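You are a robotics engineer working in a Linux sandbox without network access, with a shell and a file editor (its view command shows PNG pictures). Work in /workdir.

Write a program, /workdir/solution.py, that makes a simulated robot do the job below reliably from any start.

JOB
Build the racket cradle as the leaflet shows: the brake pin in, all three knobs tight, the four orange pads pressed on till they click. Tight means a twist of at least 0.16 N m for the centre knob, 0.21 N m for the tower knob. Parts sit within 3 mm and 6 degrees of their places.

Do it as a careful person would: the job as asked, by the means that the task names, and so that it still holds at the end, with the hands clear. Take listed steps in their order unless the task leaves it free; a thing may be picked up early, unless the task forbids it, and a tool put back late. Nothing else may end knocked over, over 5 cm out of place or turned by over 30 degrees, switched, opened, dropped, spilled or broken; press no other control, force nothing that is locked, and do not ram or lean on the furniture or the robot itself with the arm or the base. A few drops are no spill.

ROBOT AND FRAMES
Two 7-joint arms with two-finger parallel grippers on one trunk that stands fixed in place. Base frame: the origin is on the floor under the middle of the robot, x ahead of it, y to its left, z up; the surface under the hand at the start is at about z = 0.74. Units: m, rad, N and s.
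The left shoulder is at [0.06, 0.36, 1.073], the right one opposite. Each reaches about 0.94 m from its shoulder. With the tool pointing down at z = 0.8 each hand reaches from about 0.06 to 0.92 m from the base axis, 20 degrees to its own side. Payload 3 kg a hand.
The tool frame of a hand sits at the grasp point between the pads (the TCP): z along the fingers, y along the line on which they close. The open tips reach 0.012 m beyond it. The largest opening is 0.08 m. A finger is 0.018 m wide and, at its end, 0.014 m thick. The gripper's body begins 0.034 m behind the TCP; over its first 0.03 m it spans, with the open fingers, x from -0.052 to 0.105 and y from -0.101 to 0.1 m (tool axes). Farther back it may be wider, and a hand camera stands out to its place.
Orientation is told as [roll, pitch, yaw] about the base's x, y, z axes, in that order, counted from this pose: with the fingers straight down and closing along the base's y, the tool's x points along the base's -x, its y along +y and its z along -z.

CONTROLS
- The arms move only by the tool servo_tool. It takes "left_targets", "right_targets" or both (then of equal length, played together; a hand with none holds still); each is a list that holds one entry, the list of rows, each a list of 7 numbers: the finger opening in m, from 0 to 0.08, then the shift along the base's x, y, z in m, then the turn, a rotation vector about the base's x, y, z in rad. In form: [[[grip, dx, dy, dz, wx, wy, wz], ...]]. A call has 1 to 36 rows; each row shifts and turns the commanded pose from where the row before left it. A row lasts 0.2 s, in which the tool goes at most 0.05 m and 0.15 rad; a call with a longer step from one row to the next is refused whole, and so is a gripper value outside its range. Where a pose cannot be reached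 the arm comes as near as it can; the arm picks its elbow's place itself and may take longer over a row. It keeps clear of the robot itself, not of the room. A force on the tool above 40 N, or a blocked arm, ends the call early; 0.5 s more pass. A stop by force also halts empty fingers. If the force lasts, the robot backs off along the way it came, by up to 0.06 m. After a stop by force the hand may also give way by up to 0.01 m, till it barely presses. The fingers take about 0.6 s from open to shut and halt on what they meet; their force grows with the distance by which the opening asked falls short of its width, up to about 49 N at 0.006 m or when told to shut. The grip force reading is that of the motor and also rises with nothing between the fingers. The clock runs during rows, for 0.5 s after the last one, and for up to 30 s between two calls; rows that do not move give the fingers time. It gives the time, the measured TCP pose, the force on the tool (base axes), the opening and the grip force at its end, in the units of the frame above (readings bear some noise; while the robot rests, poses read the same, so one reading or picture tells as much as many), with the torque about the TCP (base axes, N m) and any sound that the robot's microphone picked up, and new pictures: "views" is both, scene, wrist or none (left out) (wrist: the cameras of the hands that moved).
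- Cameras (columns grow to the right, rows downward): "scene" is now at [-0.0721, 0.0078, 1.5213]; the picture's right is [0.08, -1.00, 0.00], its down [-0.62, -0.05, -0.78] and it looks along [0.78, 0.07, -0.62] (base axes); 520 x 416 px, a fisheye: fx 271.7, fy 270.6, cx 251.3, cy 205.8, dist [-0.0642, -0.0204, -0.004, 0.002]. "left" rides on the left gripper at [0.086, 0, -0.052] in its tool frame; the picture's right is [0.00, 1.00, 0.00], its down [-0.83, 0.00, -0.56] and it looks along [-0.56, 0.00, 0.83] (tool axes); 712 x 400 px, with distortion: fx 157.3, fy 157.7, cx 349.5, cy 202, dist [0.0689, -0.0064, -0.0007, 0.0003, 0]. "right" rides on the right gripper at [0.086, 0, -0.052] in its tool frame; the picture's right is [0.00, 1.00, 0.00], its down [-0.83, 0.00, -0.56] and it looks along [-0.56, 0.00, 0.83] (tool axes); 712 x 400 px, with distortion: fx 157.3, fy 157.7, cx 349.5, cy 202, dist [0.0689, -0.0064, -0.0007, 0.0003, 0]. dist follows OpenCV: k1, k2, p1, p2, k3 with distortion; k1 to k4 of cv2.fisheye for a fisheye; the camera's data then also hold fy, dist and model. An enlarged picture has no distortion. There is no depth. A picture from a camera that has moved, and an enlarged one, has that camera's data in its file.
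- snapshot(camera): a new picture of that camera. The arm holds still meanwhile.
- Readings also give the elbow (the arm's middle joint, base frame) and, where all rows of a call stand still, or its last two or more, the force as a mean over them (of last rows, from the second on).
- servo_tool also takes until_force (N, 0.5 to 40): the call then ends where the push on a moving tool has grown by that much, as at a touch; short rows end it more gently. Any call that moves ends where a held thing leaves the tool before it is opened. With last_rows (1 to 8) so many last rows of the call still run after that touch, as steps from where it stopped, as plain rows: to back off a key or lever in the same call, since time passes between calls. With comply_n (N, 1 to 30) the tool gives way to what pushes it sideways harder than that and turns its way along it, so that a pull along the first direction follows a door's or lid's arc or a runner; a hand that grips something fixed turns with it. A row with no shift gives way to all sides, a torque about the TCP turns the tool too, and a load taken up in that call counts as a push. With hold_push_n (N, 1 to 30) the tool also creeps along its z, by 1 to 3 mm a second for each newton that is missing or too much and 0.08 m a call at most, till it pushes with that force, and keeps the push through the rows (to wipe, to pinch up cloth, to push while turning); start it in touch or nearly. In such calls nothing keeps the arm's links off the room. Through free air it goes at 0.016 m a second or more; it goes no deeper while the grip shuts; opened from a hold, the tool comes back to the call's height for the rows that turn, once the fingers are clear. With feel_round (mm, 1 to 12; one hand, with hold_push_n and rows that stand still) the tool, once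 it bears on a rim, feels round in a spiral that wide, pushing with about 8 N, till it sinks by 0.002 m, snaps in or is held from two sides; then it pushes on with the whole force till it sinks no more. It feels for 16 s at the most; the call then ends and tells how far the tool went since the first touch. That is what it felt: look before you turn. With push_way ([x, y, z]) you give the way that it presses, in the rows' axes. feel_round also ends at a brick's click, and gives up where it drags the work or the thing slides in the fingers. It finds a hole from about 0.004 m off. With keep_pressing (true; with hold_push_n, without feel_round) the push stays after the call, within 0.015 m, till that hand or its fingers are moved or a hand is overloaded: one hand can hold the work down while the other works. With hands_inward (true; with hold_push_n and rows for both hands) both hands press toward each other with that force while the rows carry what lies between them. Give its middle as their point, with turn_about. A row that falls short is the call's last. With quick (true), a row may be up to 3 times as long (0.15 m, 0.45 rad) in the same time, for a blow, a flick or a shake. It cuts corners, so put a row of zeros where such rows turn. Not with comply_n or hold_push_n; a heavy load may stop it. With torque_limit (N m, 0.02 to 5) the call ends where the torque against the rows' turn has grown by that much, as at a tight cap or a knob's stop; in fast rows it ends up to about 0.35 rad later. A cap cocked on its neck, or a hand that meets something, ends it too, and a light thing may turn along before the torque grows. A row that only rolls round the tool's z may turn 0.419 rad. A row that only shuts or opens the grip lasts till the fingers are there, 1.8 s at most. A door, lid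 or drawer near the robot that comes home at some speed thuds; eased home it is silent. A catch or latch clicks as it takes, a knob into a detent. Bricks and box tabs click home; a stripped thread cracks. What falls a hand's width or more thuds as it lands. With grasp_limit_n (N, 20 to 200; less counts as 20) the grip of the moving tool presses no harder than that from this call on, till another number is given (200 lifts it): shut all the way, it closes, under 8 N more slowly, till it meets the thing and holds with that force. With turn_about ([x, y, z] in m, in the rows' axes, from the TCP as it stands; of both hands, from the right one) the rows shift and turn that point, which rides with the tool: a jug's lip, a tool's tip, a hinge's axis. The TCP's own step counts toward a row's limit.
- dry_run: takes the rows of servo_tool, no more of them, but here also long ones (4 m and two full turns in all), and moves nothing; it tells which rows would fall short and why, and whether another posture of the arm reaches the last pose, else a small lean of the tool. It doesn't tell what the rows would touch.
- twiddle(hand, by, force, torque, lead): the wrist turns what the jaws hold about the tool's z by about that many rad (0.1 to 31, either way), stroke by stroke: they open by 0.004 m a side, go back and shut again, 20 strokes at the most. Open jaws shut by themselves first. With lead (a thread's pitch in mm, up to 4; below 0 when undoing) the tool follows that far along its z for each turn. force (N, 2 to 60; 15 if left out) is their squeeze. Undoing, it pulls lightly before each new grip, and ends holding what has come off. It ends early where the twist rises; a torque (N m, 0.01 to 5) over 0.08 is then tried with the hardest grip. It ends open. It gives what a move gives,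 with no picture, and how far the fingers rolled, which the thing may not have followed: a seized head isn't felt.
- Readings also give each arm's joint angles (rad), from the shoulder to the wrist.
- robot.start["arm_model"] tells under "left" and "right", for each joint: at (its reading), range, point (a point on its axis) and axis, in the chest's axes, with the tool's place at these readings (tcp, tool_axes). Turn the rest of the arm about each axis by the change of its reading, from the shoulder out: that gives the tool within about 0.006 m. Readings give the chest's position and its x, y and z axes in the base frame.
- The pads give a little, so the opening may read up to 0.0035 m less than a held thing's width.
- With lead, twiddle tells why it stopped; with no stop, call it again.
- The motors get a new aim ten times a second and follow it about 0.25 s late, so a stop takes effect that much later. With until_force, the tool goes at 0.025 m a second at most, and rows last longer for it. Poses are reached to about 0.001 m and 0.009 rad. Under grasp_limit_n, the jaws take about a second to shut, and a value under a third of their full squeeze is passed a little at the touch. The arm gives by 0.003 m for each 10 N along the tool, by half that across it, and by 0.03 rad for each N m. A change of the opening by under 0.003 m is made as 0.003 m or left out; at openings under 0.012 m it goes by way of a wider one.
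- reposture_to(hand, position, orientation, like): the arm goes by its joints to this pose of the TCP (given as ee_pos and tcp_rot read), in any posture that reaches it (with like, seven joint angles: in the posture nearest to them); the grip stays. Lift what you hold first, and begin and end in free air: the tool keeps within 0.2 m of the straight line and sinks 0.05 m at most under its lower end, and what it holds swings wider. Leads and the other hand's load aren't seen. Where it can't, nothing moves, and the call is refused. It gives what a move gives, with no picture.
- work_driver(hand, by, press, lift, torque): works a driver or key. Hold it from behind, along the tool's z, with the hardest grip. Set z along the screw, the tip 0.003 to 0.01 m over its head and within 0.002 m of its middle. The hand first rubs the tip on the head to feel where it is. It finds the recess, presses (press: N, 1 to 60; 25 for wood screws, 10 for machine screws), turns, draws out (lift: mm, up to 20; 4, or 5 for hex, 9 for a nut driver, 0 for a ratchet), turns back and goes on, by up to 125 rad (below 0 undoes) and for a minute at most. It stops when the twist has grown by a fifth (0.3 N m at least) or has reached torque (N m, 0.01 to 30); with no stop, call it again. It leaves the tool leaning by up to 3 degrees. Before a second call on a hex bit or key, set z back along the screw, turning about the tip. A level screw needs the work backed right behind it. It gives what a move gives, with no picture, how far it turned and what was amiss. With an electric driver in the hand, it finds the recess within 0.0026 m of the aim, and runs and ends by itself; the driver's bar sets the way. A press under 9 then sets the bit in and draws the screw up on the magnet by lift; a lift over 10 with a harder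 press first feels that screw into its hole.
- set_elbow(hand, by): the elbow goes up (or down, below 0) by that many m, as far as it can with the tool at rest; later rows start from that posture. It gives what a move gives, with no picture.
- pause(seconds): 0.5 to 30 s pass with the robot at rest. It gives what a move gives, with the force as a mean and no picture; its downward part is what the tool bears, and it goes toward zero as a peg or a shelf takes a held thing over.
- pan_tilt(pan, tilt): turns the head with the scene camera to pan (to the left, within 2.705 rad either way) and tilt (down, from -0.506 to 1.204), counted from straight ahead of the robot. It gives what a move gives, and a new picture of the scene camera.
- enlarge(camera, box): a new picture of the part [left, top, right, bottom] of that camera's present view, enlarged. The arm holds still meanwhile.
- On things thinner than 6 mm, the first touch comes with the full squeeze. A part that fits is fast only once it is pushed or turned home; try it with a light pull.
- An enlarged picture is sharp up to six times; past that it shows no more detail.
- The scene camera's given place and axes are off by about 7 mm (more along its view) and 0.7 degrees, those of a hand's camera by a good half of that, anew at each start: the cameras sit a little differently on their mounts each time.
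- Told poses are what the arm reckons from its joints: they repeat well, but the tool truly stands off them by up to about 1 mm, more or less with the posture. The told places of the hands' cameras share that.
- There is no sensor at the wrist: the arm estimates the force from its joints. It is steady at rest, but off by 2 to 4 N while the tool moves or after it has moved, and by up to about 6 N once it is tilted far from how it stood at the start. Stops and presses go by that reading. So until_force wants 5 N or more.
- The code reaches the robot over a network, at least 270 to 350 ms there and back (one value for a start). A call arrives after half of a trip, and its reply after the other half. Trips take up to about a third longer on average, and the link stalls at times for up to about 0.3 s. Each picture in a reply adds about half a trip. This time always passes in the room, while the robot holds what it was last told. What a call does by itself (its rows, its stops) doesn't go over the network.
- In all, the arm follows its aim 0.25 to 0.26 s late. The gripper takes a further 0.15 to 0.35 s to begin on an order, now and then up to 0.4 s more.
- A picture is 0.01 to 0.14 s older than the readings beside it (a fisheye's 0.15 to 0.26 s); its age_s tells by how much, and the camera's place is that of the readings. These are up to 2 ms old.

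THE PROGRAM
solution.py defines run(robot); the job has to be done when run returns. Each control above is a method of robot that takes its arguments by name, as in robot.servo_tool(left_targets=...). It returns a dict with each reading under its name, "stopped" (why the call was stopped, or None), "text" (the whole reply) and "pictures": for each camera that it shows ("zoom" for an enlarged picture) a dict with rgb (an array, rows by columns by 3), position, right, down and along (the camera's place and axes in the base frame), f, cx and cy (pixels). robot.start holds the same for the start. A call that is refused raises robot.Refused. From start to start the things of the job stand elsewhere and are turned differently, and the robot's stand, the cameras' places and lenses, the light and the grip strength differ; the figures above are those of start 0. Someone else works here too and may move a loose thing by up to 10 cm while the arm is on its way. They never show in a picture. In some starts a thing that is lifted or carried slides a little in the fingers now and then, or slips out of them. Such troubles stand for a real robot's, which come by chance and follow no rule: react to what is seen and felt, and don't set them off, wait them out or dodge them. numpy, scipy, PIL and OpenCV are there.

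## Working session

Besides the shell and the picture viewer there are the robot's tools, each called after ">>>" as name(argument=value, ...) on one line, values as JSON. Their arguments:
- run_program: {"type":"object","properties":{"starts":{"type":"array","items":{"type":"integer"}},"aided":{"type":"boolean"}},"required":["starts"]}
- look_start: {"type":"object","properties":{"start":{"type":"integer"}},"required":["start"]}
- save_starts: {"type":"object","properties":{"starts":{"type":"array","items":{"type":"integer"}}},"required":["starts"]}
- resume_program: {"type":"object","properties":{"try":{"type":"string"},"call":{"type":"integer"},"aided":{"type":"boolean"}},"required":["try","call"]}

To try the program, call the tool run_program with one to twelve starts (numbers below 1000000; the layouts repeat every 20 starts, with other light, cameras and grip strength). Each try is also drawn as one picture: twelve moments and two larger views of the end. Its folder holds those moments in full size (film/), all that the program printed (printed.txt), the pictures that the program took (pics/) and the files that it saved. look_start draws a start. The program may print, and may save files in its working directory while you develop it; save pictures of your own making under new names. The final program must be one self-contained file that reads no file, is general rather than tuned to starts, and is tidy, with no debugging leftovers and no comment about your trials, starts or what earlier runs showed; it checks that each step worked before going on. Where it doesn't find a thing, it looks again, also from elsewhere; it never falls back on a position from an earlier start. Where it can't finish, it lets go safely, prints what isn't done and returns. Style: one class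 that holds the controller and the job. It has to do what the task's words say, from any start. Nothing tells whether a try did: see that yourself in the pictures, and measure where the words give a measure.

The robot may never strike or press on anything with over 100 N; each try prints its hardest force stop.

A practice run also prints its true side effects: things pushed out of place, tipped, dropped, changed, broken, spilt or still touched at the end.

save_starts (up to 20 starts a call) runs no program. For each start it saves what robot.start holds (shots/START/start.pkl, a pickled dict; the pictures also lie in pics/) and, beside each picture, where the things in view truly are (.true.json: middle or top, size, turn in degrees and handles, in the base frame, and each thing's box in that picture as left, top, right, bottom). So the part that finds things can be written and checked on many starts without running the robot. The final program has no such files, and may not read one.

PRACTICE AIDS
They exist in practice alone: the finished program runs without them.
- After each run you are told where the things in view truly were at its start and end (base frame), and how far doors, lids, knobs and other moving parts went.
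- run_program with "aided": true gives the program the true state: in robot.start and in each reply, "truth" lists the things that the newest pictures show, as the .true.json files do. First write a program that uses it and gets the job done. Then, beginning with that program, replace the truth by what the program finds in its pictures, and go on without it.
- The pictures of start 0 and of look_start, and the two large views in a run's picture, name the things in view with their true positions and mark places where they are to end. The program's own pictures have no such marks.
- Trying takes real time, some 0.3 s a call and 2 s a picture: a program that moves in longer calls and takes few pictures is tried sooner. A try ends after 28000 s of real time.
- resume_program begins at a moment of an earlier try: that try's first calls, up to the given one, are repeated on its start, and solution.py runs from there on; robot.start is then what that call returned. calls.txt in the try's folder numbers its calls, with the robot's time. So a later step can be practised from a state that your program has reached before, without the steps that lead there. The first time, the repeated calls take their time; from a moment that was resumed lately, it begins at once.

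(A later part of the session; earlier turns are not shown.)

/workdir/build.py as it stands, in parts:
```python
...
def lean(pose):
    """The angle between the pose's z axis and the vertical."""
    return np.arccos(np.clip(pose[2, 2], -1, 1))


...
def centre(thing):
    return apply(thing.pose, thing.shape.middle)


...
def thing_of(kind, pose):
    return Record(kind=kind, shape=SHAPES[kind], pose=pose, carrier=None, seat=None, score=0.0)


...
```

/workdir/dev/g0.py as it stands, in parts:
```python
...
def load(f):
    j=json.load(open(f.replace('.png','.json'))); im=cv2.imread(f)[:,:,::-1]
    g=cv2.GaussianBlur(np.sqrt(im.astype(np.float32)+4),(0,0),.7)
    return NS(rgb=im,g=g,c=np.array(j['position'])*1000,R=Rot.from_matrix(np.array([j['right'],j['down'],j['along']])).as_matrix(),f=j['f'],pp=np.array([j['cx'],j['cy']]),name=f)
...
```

```bash
cd /workdir; export OMP_NUM_THREADS=1 OPENBLAS_NUM_THREADS=1; cat src/c_edges.py; cat dev/lg.py | head -20
```

```text
# ------------------------------------------------------------------------------------ edge fitting

def view_of(picture, mount):
    """A picture with its camera's pose, corrected by the error found for the camera's mount."""
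    axes = Rotation.from_matrix(np.array([picture['right'], picture['down'], picture['along']]).T).as_matrix()
    told = frame(np.array(picture['position']) * 1000, axes)
    rgb = np.asarray(picture['rgb'])
    tones = cv2.GaussianBlur(np.sqrt(rgb.astype(np.float32) + 4), (0, 0), 0.8)
    grain = float(np.median(norm(tones[::3, 1::3][:, :-1] - tones[::3, ::3][:, :tones[:, 1::3].shape[1] - 1])))
    return Record(rgb=rgb, tones=tones, faint=max(0.1, 2.2 * grain), told=told, pose=told @ mount, screens=[],
                  f=picture['f'], axis=np.array([picture['cx'], picture['cy']]), size=np.array(rgb.shape[1::-1]))


def project(view, points):
    local = (points - view.pose[:3, 3]) @ view.pose[:3, :3]
    return local[..., :2] / np.maximum(local[..., 2:], 5) * view.f + view.axis


def in_picture(view, pixels, border=0):
    return ((pixels >= border) & (pixels < view.size - border)).all(-1)


def sight(view, pixels):
    """The directions in which the pixels look."""
    flat = (np.asarray(pixels, float) - view.axis) / view.f
    return unit(np.concatenate([flat, np.ones(flat.shape[:-1] + (1,))], -1) @ view.pose[:3, :3].T)


def on_level(view, pixels, z):
    """Where the pixels' lines of sight meet the level plane at height z."""
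    way = sight(view, pixels)
    return view.pose[:3, 3] + way * ((z - view.pose[2, 3]) / np.minimum(way[..., 2:], -0.05))


def pixel_size(view, point):
    return norm(point - view.pose[:3, 3]) * (unit(point - view.pose[:3, 3]) @ view.pose[:3, 2]) / view.f


def facing_edges(shape, eye):
    """The edge samples of a shape that show from a point in its own frame."""
    edges = shape.edges
    way = unit(eye - edges[:, :3])
    one, other = (way * edges[:, 6:9]).sum(1), (way * edges[:, 9:12]).sum(1)
    edges = edges[np.where(edges[:, 12] > 0, one * other < 0, np.maximum(one, other) > 0.1)]
    return edges[~hidden(shape.solids, edges[:, :3], eye)]


def visible_edges(view, thing, screens=()):
    """The edge samples of a thing that show in the view, in the thing's own frame."""
    eye = view.pose[:3, 3]
    edges = facing_edges(thing.shape, apply(inverse(thing.pose), eye))
    edges = edges[in_picture(view, project(view, apply(thing.pose, edges[:, :3])), 4)]
    for screen in (*view.screens, *screens):
        to_thing, to_screen = centre(thing) - eye, centre(screen) - eye
        spread = thing.shape.radius / norm(to_thing) + screen.shape.radius / norm(to_screen)
        if screen is not thing and len(edges) and norm(unit(to_thing) - unit(to_screen)) < 1.3 * spread:
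            back = inverse(screen.pose)
            edges = edges[~hidden(screen.shape.solids, apply(back @ thing.pose, edges[:, :3]), apply(back, eye))]
    return edges


def sample(image, pixels):
    return cv2.remap(image, pixels.astype(np.float32), None, cv2.INTER_LINEAR, borderMode=cv2.BORDER_REPLICATE)


def projected_edges(view, pose, edges):
    """Edge samples as points in the room and as pixels, with the picture's directions along and across them."""
    points = apply(pose, edges[:, :3])
    pixels = project(view, points)
    along = unit(project(view, points + 0.1 * edges[:, 3:6] @ pose[:3, :3].T) - pixels)
    return points, pixels, along, along[:, ::-1] * (-1, 1)


def match_edges(view, pose, edges, reach):
    """Looks across each edge sample for the picture's edge, up to reach pixels away."""
    points, pixels, along, across = projected_edges(view, pose, edges)
    steps = np.arange(-reach - 1, reach + 1.01, 0.5)
    lines = pixels[:, None] + steps[:, None] * across[:, None]
    rows = [sample(view.tones, lines + side * along[:, None]) for side in (-1.5, 0, 1.5)]
    mean = sum(rows) / 3
    slope = norm(mean[:, 2:] - mean[:, :-2])
    peak = (slope[:, 1:-1] > slope[:, :-2]) & (slope[:, 1:-1] >= slope[:, 2:])
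    strength = np.maximum(slope[:, 1:-1] - norm(rows[2] - rows[0])[:, 2:-2] * 0.6, 0) * peak
    steps = steps[2:-2]
    best = (np.minimum(strength, 1.2) * np.exp(-(steps / reach) ** 2)).argmax(1)
    before, at, after = (slope[np.arange(len(best)), best + i] for i in range(3))
    miss = steps[best] + np.clip(0.25 * (before - after) / np.minimum(before - 2 * at + after, -1e-6), -0.5, 0.5)
    weight = np.clip(strength[np.arange(len(best)), best] / view.faint - 0.5, 0, 2) / 2
    return Record(points=points, pixels=pixels, across=across, miss=miss, weight=weight)


def edge_support(view, thing, screens=(), slack=1.2):
    """How many of a thing's edge samples the picture bears out, and how many should show."""
    edges = visible_edges(view, thing, screens)
    if len(edges) < 8:
        return 0.0, max(len(edges), 1)
    match = match_edges(view, thing.pose, edges, round(2 * slack))
    return float((np.minimum(2 * match.weight, 1) * np.exp(-(match.miss / slack) ** 2 / 2)).sum()), len(edges)


def pull(view, match, about, reach):
    """Weighted equations that move a thing's edges onto those of the picture: a shift and a turn about a point."""
    axes = view.pose[:3, :3]
    depth = (match.points - view.pose[:3, 3]) @ axes[:, 2]
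    flat = (match.pixels - view.axis) / view.f
    slope = np.c_[match.across, -(match.across * flat).sum(1)] @ axes.T * (view.f / depth)[:, None]
    weight = match.weight / (1 + (match.miss / max(0.5, reach / 3)) ** 2)
    weight = np.sqrt(weight * 60 / (60 + weight.sum())) / max(0.4, reach / 4)
    return np.c_[slope, cross(match.points - about, slope)] * weight[:, None], match.miss * weight


def refine(views, thing, doubt, reaches, screens=(), axes=np.eye(3)):
    """Fits a thing's pose to the edges in the views.

    doubt holds how far the present pose may be off: three shifts and three turns along the given axes.
    """
    prior = np.kron(np.eye(2), axes.T) / np.array(doubt, float)[:, None]
    moved = np.zeros(6)
    for index, reach in enumerate(reaches):
        if index % 3 == 0:
            samples = [(view, visible_edges(view, thing, screens)) for view in views]
        about = centre(thing)
        parts = [pull(view, match_edges(view, thing.pose, edges, reach), about, reach)
                 for view, edges in samples if len(edges)]
        step = np.linalg.lstsq(np.vstack([prior] + [a for a, _ in parts]),
                               np.concatenate([-prior @ moved] + [b for _, b in parts]), rcond=None)[0]
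        thing.pose = shifted(turned(thing.pose, step[3:], about), step[:3])
        moved += step


def slide(view, thing, span, screens=()):
    """Shifts a thing on the level, by up to span mm, to where its edges meet most of the picture's."""
    edges = visible_edges(view, thing, screens)
    if len(edges) < 8:
        return
    points, _, _, across = projected_edges(view, thing.pose, edges[::len(edges) // 250 + 1])
    ticks = np.linspace(-span, span, 25)
    shifts = np.stack(np.meshgrid(ticks, ticks, 0), -1).reshape(-1, 3)
    gap = np.clip(span / 16 / pixel_size(view, centre(thing)), 1, 12)
    soft, pixels = cv2.GaussianBlur(view.tones, (0, 0), 0.6 * gap), project(view, points + shifts[:, None])
    steps = [norm(sample(soft, pixels + gap * way) - sample(soft, pixels - gap * way))
             for way in (across, across[:, ::-1] * (-1, 1))]
    thing.pose = shifted(thing.pose, shifts[np.sqrt(np.clip(steps[0] - 0.7 * steps[1], 0, 1.5)).sum(1).argmax()])


def reaches_for(view, thing, doubt):
    """Search widths in pixels that narrow down from a doubt in mm."""
    widest = np.clip(doubt / pixel_size(view, centre(thing)), 3, 24)
    return [int(round(reach)) for reach in np.geomspace(widest, 2, 6)]


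def sighting(view, thing, things):
    """The picture's edges that belong to a thing, found while the camera's pose is still uncertain; or None."""
    seen, others = copied(thing), [other for other in things if other is not thing]
    slide(view, seen, 16, others)
    refine([view], seen, [3, 3, 4, 0.02, 0.02, 0.05], reaches_for(view, seen, 2.5), others)
    edges = visible_edges(view, seen, others)
    if len(edges) < 40 or edge_support(view, seen, others)[0] < 0.55 * len(edges):
        return None
    match = match_edges(view, seen.pose, edges, 2)
    return Record(view=view, thing=thing, spots=edges[:, :3], across=match.across, weight=match.weight,
                  found=match.pixels + match.miss[:, None] * match.across)


def fit_mount(sightings, things, mount):
    """Fits the camera's place on its hand, and the level places of the things, to sightings from all round."""
    doubt = np.r_[[5] * 3, [0.006] * 3, [30, 30, 0.05, 1e-3, 1e-3, 1] * len(things)]
    moved = np.r_[mount[:3, 3], rotvec(mount[:3, :3]), np.zeros(6 * len(things))]
    for reach in (60, 30, 15, 8, 5, 4, 4):
        rows, misses = [np.diag(1 / doubt)], [-moved / doubt]
        for seen in sightings:
            view, first = seen.view, 6 + 6 * [thing is seen.thing for thing in things].index(True)
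            view.pose = view.told @ mount
            seen.points = apply(seen.thing.pose, seen.spots)
            seen.pixels = project(view, seen.points)
            seen.miss = ((seen.found - seen.pixels) * seen.across).sum(1)
            slopes, miss = pull(view, seen, centre(seen.thing), reach)
            row = np.zeros((len(miss), len(doubt)))
            row[:, first:first + 6] = slopes
            row[:, :6] = -pull(view, seen, view.pose[:3, 3], reach)[0] @ np.kron(np.eye(2), view.pose[:3, :3])
            rows.append(row * max(1, reach / 4))
            misses.append(miss * max(1, reach / 4))
        step = np.linalg.lstsq(np.vstack(rows), np.concatenate(misses), rcond=None)[0]
        moved += step
        mount = mount @ frame(step[:3], rot(*step[3:6]))
        for thing, part in zip(things, step[6:].reshape(-1, 6)):
            thing.pose = shifted(turned(thing.pose, part[3:], centre(thing)), part[:3])
    return mount


"""lg.py RUN [from step] [to step] [v]: condensed log"""
import sys,re
L=open('/workdir/runs/%s/log.txt'%sys.argv[1]).read().split('\n')
a=int(sys.argv[2]) if len(sys.argv)>2 else -1; b=int(sys.argv[3]) if len(sys.argv)>3 else 99; v='v' in sys.argv[4:]
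step=-1
for l in L:
    s=l.strip()
    m=re.match(r'=== STEP (\d+)',s)
    if m: step=int(m.group(1))
    if not a<=step<=b or s.startswith(('end ','found ')): continue
    if s.startswith('>') and not s.startswith(('> put_down','> stopover','> press','> tighten','> recover','> find_cradle','> overlook')): continue
    if s.startswith(('< overlook','< fetch','< mount','< from_above','< take','< let_go','< inspect pin(')) and not v: continue
    if s.startswith('#'):
        if 'picture' in s:
            if v: print(s)
            continue
        plain=re.match(r'#\d+ t\d+ (repostu|servo_t) \w \d+  \(',s)
        if plain and not v and re.search(r'ey-?\d+ *$',s): continue
        s=re.sub(r' q3 \S+ ey\S+','',s).replace("'until_force'","uf").replace('servo_t ','')
    s=s.replace(' | ','|').replace('yaw ','y').replace('slant ','s').replace('lean ','l')
```

```bash
cd /workdir; export OMP_NUM_THREADS=1 OPENBLAS_NUM_THREADS=1; python - <<'EOF'
exec(open('/workdir/dev/show.py').read().split("if __name__")[0])
S=pickle.load(open('/workdir/runs/029_start23/shots.pkl','rb'))
last=None
for e in S:
    s=[(np.round(centre(thing_of(k,p))).astype(int).tolist(),round(float(sc),2),int(np.degrees(lean(p)))) for k,p,sc,c in e['things'] if k=='support' and not c]
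    if s!=last: print(e['n'],e['tag'][-40:],s)
    last=s
print([ (t['name'],np.round(t['centre'],3).tolist(),t['yaw'],t['tilt']) for e in S[:12] for t in e['truth'] if 'support' in t['name']][-2:])
EOF
```

```text
0 attempt/assemble/survey/survey []
3 attempt/assemble/survey/survey/calibrate [([539, 400, 775], 0.73, 0), ([491, 564, 767], 0.5, 0)]
8 attempt/assemble/survey/survey/calibrate [([537, 400, 775], 0.74, 0), ([488, 566, 767], 0.48, 0)]
23 attempt/assemble/fetch/inspect [([538, 400, 775], 0.5, 0), ([488, 566, 767], 0.48, 0)]
62 attempt/assemble/fetch/inspect [([537, 400, 774], 0.77, 0), ([488, 566, 767], 0.31, 0)]
69 attempt/assemble/fetch/inspect [([536, 400, 774], 0.58, 0), ([488, 566, 767], 0.31, 0)]
77 attempt/assemble/fetch/search/overlook [([537, 400, 774], 0.74, 0), ([488, 566, 767], 0.31, 0)]
79 attempt/assemble/fetch/inspect [([537, 399, 774], 0.78, 0), ([488, 566, 767], 0.31, 0)]
80 attempt/assemble/fetch/inspect [([488, 566, 767], 0.31, 0), ([537, 400, 775], 0.72, 0)]
82 ble/fetch/take/gauge_grasp/measure_grasp [([488, 566, 767], 0.31, 0)]
90 attempt/assemble/fetch/search/overlook [([919, 196, 753], 0.46, 90)]
91 attempt/assemble/fetch/inspect [([917, 200, 753], 0.46, 90)]
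92 attempt/assemble/fetch/inspect []
93 attempt/assemble/fetch/search/overlook [([918, 238, 753], 0.43, 89)]
94 attempt/assemble/fetch/inspect [([915, 228, 753], 0.43, 89)]
95 attempt/assemble/fetch/inspect []
96 attempt/assemble/fetch/search/overlook [([919, 212, 752], 0.46, 94)]
97 attempt/assemble/fetch/inspect [([917, 217, 752], 0.46, 94)]
98 attempt/assemble/fetch/inspect []
99 attempt/assemble/fetch/search/overlook [([918, 212, 753], 0.44, 89)]
100 attempt/assemble/fetch/inspect [([915, 209, 753], 0.44, 89)]
101 attempt/assemble/fetch/inspect []
102 attempt/assemble/fetch/search/overlook [([901, 224, 748], 0.45, 144)]
103 attempt/assemble/fetch/inspect [([910, 223, 748], 0.16, 144)]
104 attempt/assemble/fetch/inspect [([922, 300, 758], 0.51, 99)]
105 attempt/assemble/fetch/inspect [([929, 304, 758], 0.51, 99)]
106 attempt/assemble/fetch/inspect []
111 attempt/assemble/fetch/search/overlook [([919, 178, 753], 0.41, 90)]
112 attempt/assemble/fetch/inspect [([917, 188, 753], 0.41, 90)]
113 attempt/assemble/fetch/inspect []
114 attempt/assemble/fetch/search/overlook [([917, 214, 753], 0.47, 89)]
115 attempt/assemble/fetch/inspect [([915, 209, 753], 0.47, 89)]
116 attempt/assemble/fetch/inspect []
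[('head support', [0.487, 0.569, 0.772], 115.0, 9), ('head support', [0.536, 0.4, 0.775], 113.0, 0)]
```

```bash
cd /workdir; export OMP_NUM_THREADS=1 OPENBLAS_NUM_THREADS=1; python dev/show.py 029_start23 3 89 90 91 label; python dev/lg.py 029_start23 -1 -1 | head -5; grep -n "found\|bounds" runs/029_start23/log.txt | cut -c1-120 | head -30
```

```text
< find_fixture base(667.6 167.6 740.0|y-93.1 l0.0) s0.63
< find_fixture left tray(639.2 451.3 740.0|y6.1 l0.0) s0.63
< find_fixture right tray(646.4 -209.2 740.0|y-0.1 l0.0) s0.60
< find_rear  cpu 1.8
< notice  cpu 3.9
59:bounds [[438.0, -557.0], [1100.0, 773.0]]
60:  found base(667.6 167.6 740.0 | yaw -93.1 lean 0.0) s0.63
61:  found left tray(645.1 454.7 740.0 | yaw 5.9 lean 0.0) s0.79
62:  found right tray(645.3 -204.7 740.0 | yaw -0.0 lean 0.0) s0.71
63:  found arm(656.2 455.5 747.8 | yaw 5.8 lean 0.0) s0.78
64:  found arm(770.7 467.1 747.8 | yaw 5.8 lean 0.1) s0.74
65:  found support(528.9 418.6 748.0 | yaw 112.8 lean 0.1) s0.74
66:  found support(479.6 585.1 740.2 | yaw 114.6 lean 0.1) s0.48
67:  found block(670.1 -304.3 747.8 | yaw 99.0 lean 0.1) s0.84
68:  found block(682.2 -139.6 747.9 | yaw 105.6 lean 0.1) s0.79
69:  found centre knob(761.5 -135.6 747.9 | yaw 25.1 lean 0.0) s0.82
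70:  found pad(637.2 -204.8 747.9 | yaw -0.4 lean 0.0) s0.83
71:  found pad(699.3 -202.8 748.0 | yaw 23.2 lean 0.0) s0.78
72:  found pad(600.3 -291.9 748.0 | yaw -17.9 lean 0.0) s0.78
73:  found tower knob(534.2 -282.0 748.0 | yaw 41.6 lean 0.0) s0.85
74:  found tower knob(605.2 -154.0 748.1 | yaw 44.4 lean 0.0) s0.79
75:  found ring(752.5 -204.6 748.0 | yaw 1.1 lean 0.0) s0.80
76:  found pin(496.0 -202.9 757.0 | yaw 52.9 lean 90.0) s0.52
77:  found bar(808.5 130.7 740.0 | yaw 88.0 lean 0.1) s0.79
78:  found leaflet(896.7 161.0 740.0 | yaw -1.4 lean 0.0) s0.96
```

View /tmp/a.png

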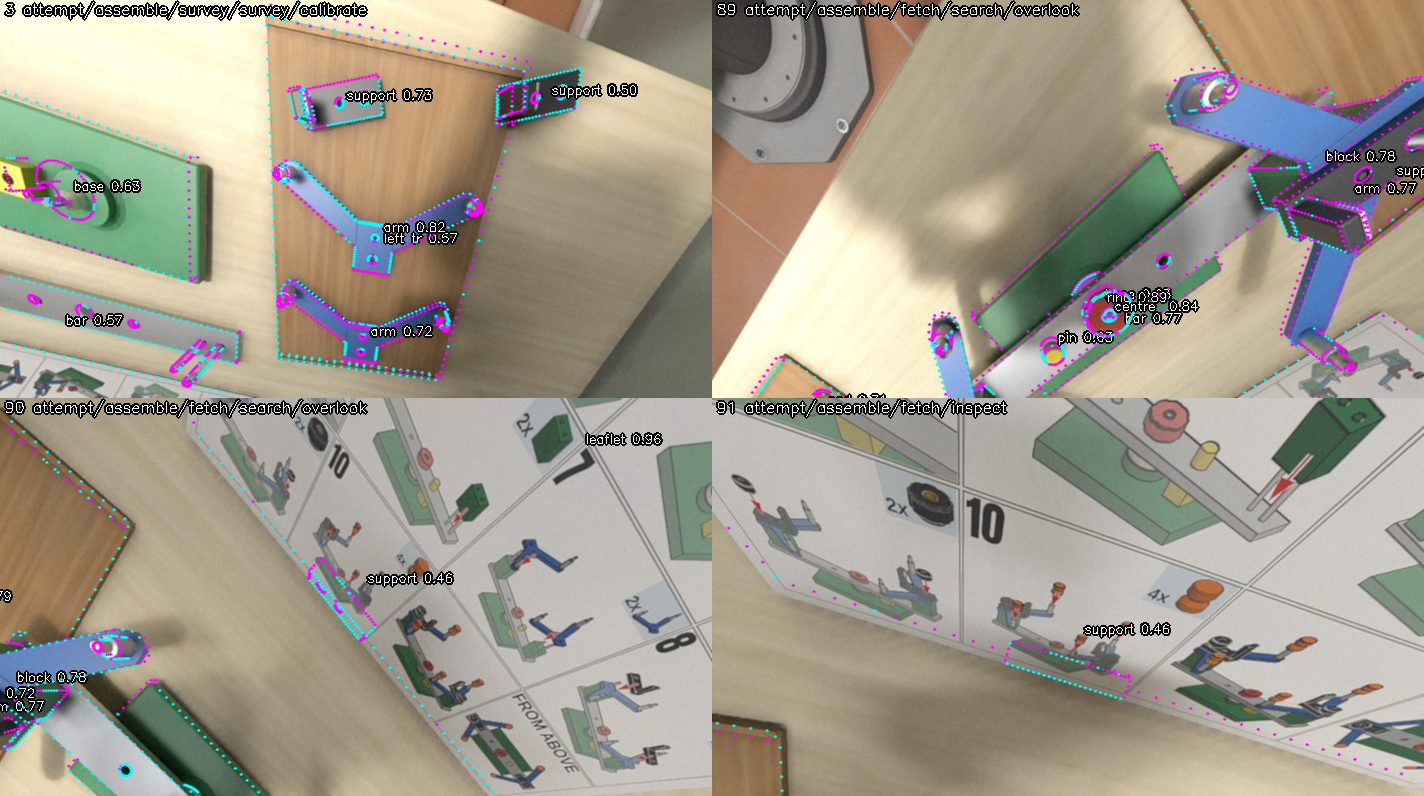

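```bash
cd /workdir; export OMP_NUM_THREADS=1 OPENBLAS_NUM_THREADS=1; grep -n "lost_at" src/*.py dev/*.py | cut -c1-150; sed -n 1,261p src/e_reach.py | grep -n "" | sed -n 75,261p | cut -d: -f2-
```

```text
src/f_job.py:28:        self.lost_at = None
src/f_job.py:118:            self.lost_at = self.tool(hand)[:3, 3]
src/f_job.py:314:        places = [self.lost_at] + [centre(tray) for tray in self.things if tray.kind in TRAYS]
src/f_job.py:340:            self.things, self.lost_at = others, point
src/f_job.py:358:        self.lost_at = middle = centre(self.base)
src/f_job.py:635:            part.score, self.lost_at = 0.0, centre(part)
src/f_job.py:683:                self.lost_at = centre(part)
src/f_job.py:684:                self.overlook(self.lost_at, wanted=[part.kind])
src/f_job.py:1010:                part.carrier, self.lost_at, self.things = None, centre(part), self.without(part)
dev/sim.py:39:            a,b=p.pose[:3,3],s.tool(hand)[:3,3]; s.lost_at=a+RNG.uniform(0,1)*(b-a)
dev/sim.py:40:            s.dropped=s.scatter(p,s.lost_at,120,True); s.note('DROP',p); raise RuntimeError('dev slip')
dev/x_coax.py:12:                    say('COAXED', kind, before.round(), self.lost_at.round()); break


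def raised(pose, level):
    return shifted(pose, max(0, level - pose[2, 3]) * UP)


def tool_axes(yaw, tilt=0.0):
    """The tool turned about the vertical; a positive tilt lowers its camera and lifts its fingers."""
    return rot(0, 0, yaw) @ rot(0, -tilt, 0) @ FINGERS_DOWN


def slant(tools):
    return np.arccos(np.clip(-tools[..., 2, 2], -1, 1))


def stretch(chain, tools):
    """The distance from the shoulder to the wrist."""
    to_flange = tools[..., :3, 3] - 207 * tools[..., :3, 2] - chain.points[1]
    along = (to_flange * tools[..., :3, 2]).sum(-1)
    return np.hypot(along, np.sqrt(np.maximum(norm(to_flange) ** 2 - along ** 2, 0)) - 88)


def box_points(x, y, z, pitch=7.0):
    """Points all over the faces of a box."""
    low, high = np.transpose([x, y, z])
    ticks = [np.linspace(a, b, int(np.ceil((b - a) / pitch)) + 1) for a, b in zip(low, high)]
    points = np.stack(np.meshgrid(*ticks), -1).reshape(-1, 3)
    return points[((points == low) | (points == high)).any(1)]


PALM = np.vstack([box_points((-21, 21), (-102, 102), (-43, -36)), box_points((-31, 31), (-102, 102), (-100, -58), 11),
                  box_points((-54, -34), (-19, 19), (-84, -45), 10), box_points((30, 90), (-10, 10), (-80, -60), 10),
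                  box_points((76, 108), (-14, 14), (-76, -45), 9), box_points((-45, 45), (-45, 45), (-170, -105), 22)])
FINGER = np.vstack([box_points((-9, 9), (0, 14.2), (-7, 12), 5), box_points((-10, 10), (6, 20.5), (-17, -16), 5),
                    box_points((-10.5, 10.5), (9, 26.5), (-26, -25), 6)])
HAND_CORNERS = np.vstack([box_points((-31, 31), (-102, 102), (-100, -36), 110), box_points((80, 108), (-14, 14), (-76, -45), 40)])
BALL = 58 * np.vstack([np.c_[circle(np.cos(dip), count=count), np.full(count, -np.sin(dip))]
                       for dip, count in ((0, 24), (0.68, 20), (0.98, 14), (1.25, 8), (QUARTER_TURN, 1))])


def hand_points(*openings):
    return np.vstack([PALM] + [(FINGER + (0, opening / 2, 0)) * (1, side, 1) for opening in openings for side in (-1, 1)])


def link_points(posture):
    """Points on the underside and the flanks of the arm; near the wrist, the forearm bows toward the robot's middle."""
    upper_arm, elbow, wrist, flange = posture.points[[2, 3, 5, 6]]
    inward = posture.axes[5] * posture.axes[0, 2]
    middles = [upper_arm] + [flange - back * posture.tool[:3, 2] for back in (15, 80, 135)]
    middles += [wrist + share * (elbow - wrist) + bow * inward
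                for share, bow in ((0, 0), (0, 75), (0.18, 70), (0.36, 40), (0.5, 0), (0.75, 0), (1, 0))]
    return (np.array(middles)[:, None] + BALL).reshape(-1, 3)


def height_map(things):
    """The height of the highest surface over each cell of the table."""
    ground = np.full(MAP_SIZE, TABLE, np.float32)
    for thing in things:
        for solid in thing.shape.solids:
            corners = apply(thing.pose, solid.corners)
            cells = np.clip((corners[:, :2] - MAP_CORNER) / CELL, 0, np.array(MAP_SIZE) - 2)
            low, high = cells.min(0).astype(int), cells.max(0).astype(int) + 2
            mask = cv2.fillConvexPoly(np.zeros(high - low, np.uint8),
                                      cv2.convexHull(((cells - low)[:, ::-1] * 8).astype(np.int32)), 1, cv2.LINE_8, 3)
            spots = (np.argwhere(mask) + low) * CELL + MAP_CORNER - thing.pose[:2, 3]
            normals = solid.normals @ thing.pose[:3, :3].T
            roof = normals[:, 2] > 0.2
            tops = thing.pose[2, 3] + ((solid.offsets[roof] - spots @ normals[roof, :2].T) / normals[roof, 2]).min(1)
            window = ground[low[0]:high[0], low[1]:high[1]]
            window[mask > 0] = np.maximum(window[mask > 0], np.minimum(tops, corners[:, 2].max()))
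    return ground


def widened(ground, margin):
    size = 2 * round(margin / CELL) + 1
    return cv2.dilate(ground, np.ones((size, size), np.uint8))


def under(ground, points):
    cells = np.clip(np.rint((points[:, :2] - MAP_CORNER) / CELL).astype(int), 0, np.array(MAP_SIZE) - 1)
    return ground[cells[:, 0], cells[:, 1]]


def overlap(ground, points):
    """How far the points would have to rise to be clear of everything under them."""
    return float((under(ground, points) - points[:, 2]).max())


def alike(one, other):
    """Tells whether two poses are turned much the same way, and stand about above one another."""
    return norm((one - other)[:2, 3]) < 30 and np.abs(one - other)[:3, :3].max() < 0.25


# ---------------------------------------------------------------------------------- grips and seats

X, Y, Z = np.eye(3)

# The leaflet's steps in their order: the part, the number of the step whose part carries it, and its seat on that.
STEPS = [('base', None, None), ('ring', 0, frame(40 * Z)), ('bar', 0, frame(49 * Z)), ('pin', 0, frame((55, 0, 22))),
         ('centre knob', 0, frame(61 * Z))]
STEPS += [(kind, 2, frame(axes=rot(0, 0, yaw)) @ frame((x, 0, z)))
          for kind, x, z in (('block', 149, 12), ('arm', 160, 62), ('support', 160, 72), ('tower knob', 160, 84))
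          for yaw in (0, HALF_TURN)]
STEPS += [('pad', arm, frame((-66.4, y, 40.6))) for arm in (7, 8) for y in (-88.5, 88.5)]

# Where a part can be held, best first: the point, the line on which the fingers close (None: any diameter), the width.
HOLDS = {'ring': [((0, 0, 4.5), None, 46)],
         'bar': [((0, 0, 6), Y, 45), ((-25, 0, 6), Y, 45), ((25, 0, 6), Y, 45)],
         'pin': [((0, 0, z), None, 18) for z in (49, 53, 44)] + [((0, 0, z), None, 8) for z in (24, 16)],
         'centre knob': [((0, 0, 12), None, 38)],
         'tower knob': [((0, 0, 12), None, 32)],
         'block': [((0, 0, z), axis, width) for z in (47, 25, 3) for axis, width in ((Y, 32), (X, 46))]
         + [((0, 0, 25), Z, 50)],
         'arm': [((-10, 0, 5), X, 48), ((3, 0, 5), Y, 40)],
         'support': [((-10, 0, 6), Y, 26), ((0, 0, 6), Y, 26), ((-50, 0, 42), Y, 17), ((-20.5, 0, 6), X, 69),
                     ((-20.5, 0, 12), X, 69), ((-11, 0, 6), Z, 12)],
         'pad': [((0, 0, 16), None, 24), ((0, 0, 20), None, 24)]}
# Further holds that only serve to move a part about on the table.
SPARE_HOLDS = {'pin': [((0, 0, 28.5), Z, 57), ((0, 0, 8), None, 8)], 'pad': [((0, 0, 13.5), Z, 27)],
               'arm': [((10, 0, 4), Y, 40)] + [((-66.4, side * 88.5, 28), None, 12) for side in (-1, 1)],
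               'ring': [((0, 0, 4.5), Z, 9)], 'centre knob': [((0, 0, 9), Z, 18)], 'tower knob': [((0, 0, 9), Z, 18)]}
BOSS_HOLDS = [((0, 0, 40), None, 47)]
ROD_HOLDS = [((side * 149.5, 0, 70), X, 29) for side in (-1, 1)]

# Heights above its seat: where a part meets its rod, below which it is surely on, where it stops short of the seat
# until it is screwed or pressed on; and how much sooner than that it may be let go, to slide down by itself.
FITS = {kind: Record(entry=entry, on=on, short=short, slack=slack) for kind, (entry, on, short, slack) in {
    'ring': (39, 14, 0, 3), 'bar': (30, 6, 0, 1), 'pin': (39, 19, 0, 15), 'centre knob': (18, 12, 6, 3),
    'block': (89, 25, 0, 14), 'arm': (39, 15, 0, 4), 'support': (29, 8.5, 0, 6), 'tower knob': (17, 12.5, 7, 3),
    'pad': (15.5, 11, 3, 3)}.items()}
# Where the fingertips press a part home, and how wide they stand open to straddle its rods.
PRESSES = {'ring': ((0, 0, 9), 25), 'bar': ((0, 0, 12), 25), 'pin': ((0, 0, 57), 0), 'block': ((0, 0, 50), 21),
           'arm': ((-11, 0, 10), 22), 'support': ((-11, 0, 12), 18), 'pad': ((0, 0, 27), 0)}
# These overhang the block, and may tip forward on their rods until the tower knob clamps them.
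TIPPING = ('arm', 'support')
KNOBS = ('centre knob', 'tower knob')
SOFT = ('pad',)


def is_round(kind):
    return HOLDS[kind][0][1] is None


def likenesses(kind):
    """The turns that leave a part looking the same."""
    count = 24 if is_round(kind) else 2 if kind in ('bar', 'block') else 1
    turns = [frame(axes=rot(0, 0, 2 * np.pi * i / count)) for i in range(count)]
    if kind in ('ring', 'block'):
        turns += [turned(turn, (HALF_TURN, 0, 0), SHAPES[kind].middle) for turn in turns]
    return np.array(turns)


def all_holds(kind):
    return HOLDS[kind] + SPARE_HOLDS.get(kind, [])


def grips_of(part, holds, ground):
    """The tool poses in which the hand has room to take the part from above, each with a cost."""
    own = height_map([part])
    maps = [(extra, gap, np.maximum(widened(ground, margin), widened(own, 2)), widened(ground, margin))
            for extra, gap, margin in ((0, 7, 5), (0.6, 5, 2), (1.6, 3.2, 2))]
    grips = []
    for rank, (point, axis, width) in enumerate(holds):
        if axis is not None:
            lines = [part.pose[:3, :3] @ axis]
        elif 0.25 < lean(part.pose) < HALF_TURN - 0.25:
            lines = [unit(cross(part.pose[:3, 2], UP))]
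        else:
            lines = [part.pose[:3, :3] @ rot(0, 0, np.pi * i / 12) @ X for i in range(12)]
        hands = {gap: (hand_points(min(80, width + 2 * gap)), hand_points(width)[len(PALM):]) for _, gap, *_ in maps}
        for line in [side * line for line in lines if abs(line[2]) < 0.3 for side in (-1, 1)]:
            down = unit(line * line[2] - UP)
            square = np.arctan2(cross(down, -part.pose[:3, 2]) @ line, -down @ part.pose[:3, 2])
            for tilt in (square if abs(square) < 0.8 else 0, *np.outer((-1, 1), (0.2, 0.4, 0.55, 0.7, 0.82)).ravel()):
                along = rot(*tilt * line) @ down
                tool = frame(apply(part.pose, point), np.column_stack([cross(line, along), line, along]))
                for extra, gap, with_part, without in maps:
                    opened, shut = hands[gap]
                    rise = max(0, 1.2 + max(overlap(with_part, apply(tool, opened)), overlap(without, apply(tool, shut))))
                    if rise < 9.6 * np.cos(tilt) + 8 * abs(np.sin(tilt)):
                        grips.append(Record(tool=shifted(tool, rise * UP), width=width, point=np.array(point, float),
                                            opening=min(80, width + 2 * gap),
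                                            cost=0.25 * rank + extra + 0.04 * rise + 1.5 * abs(tilt)))
                        break
    return grips
```

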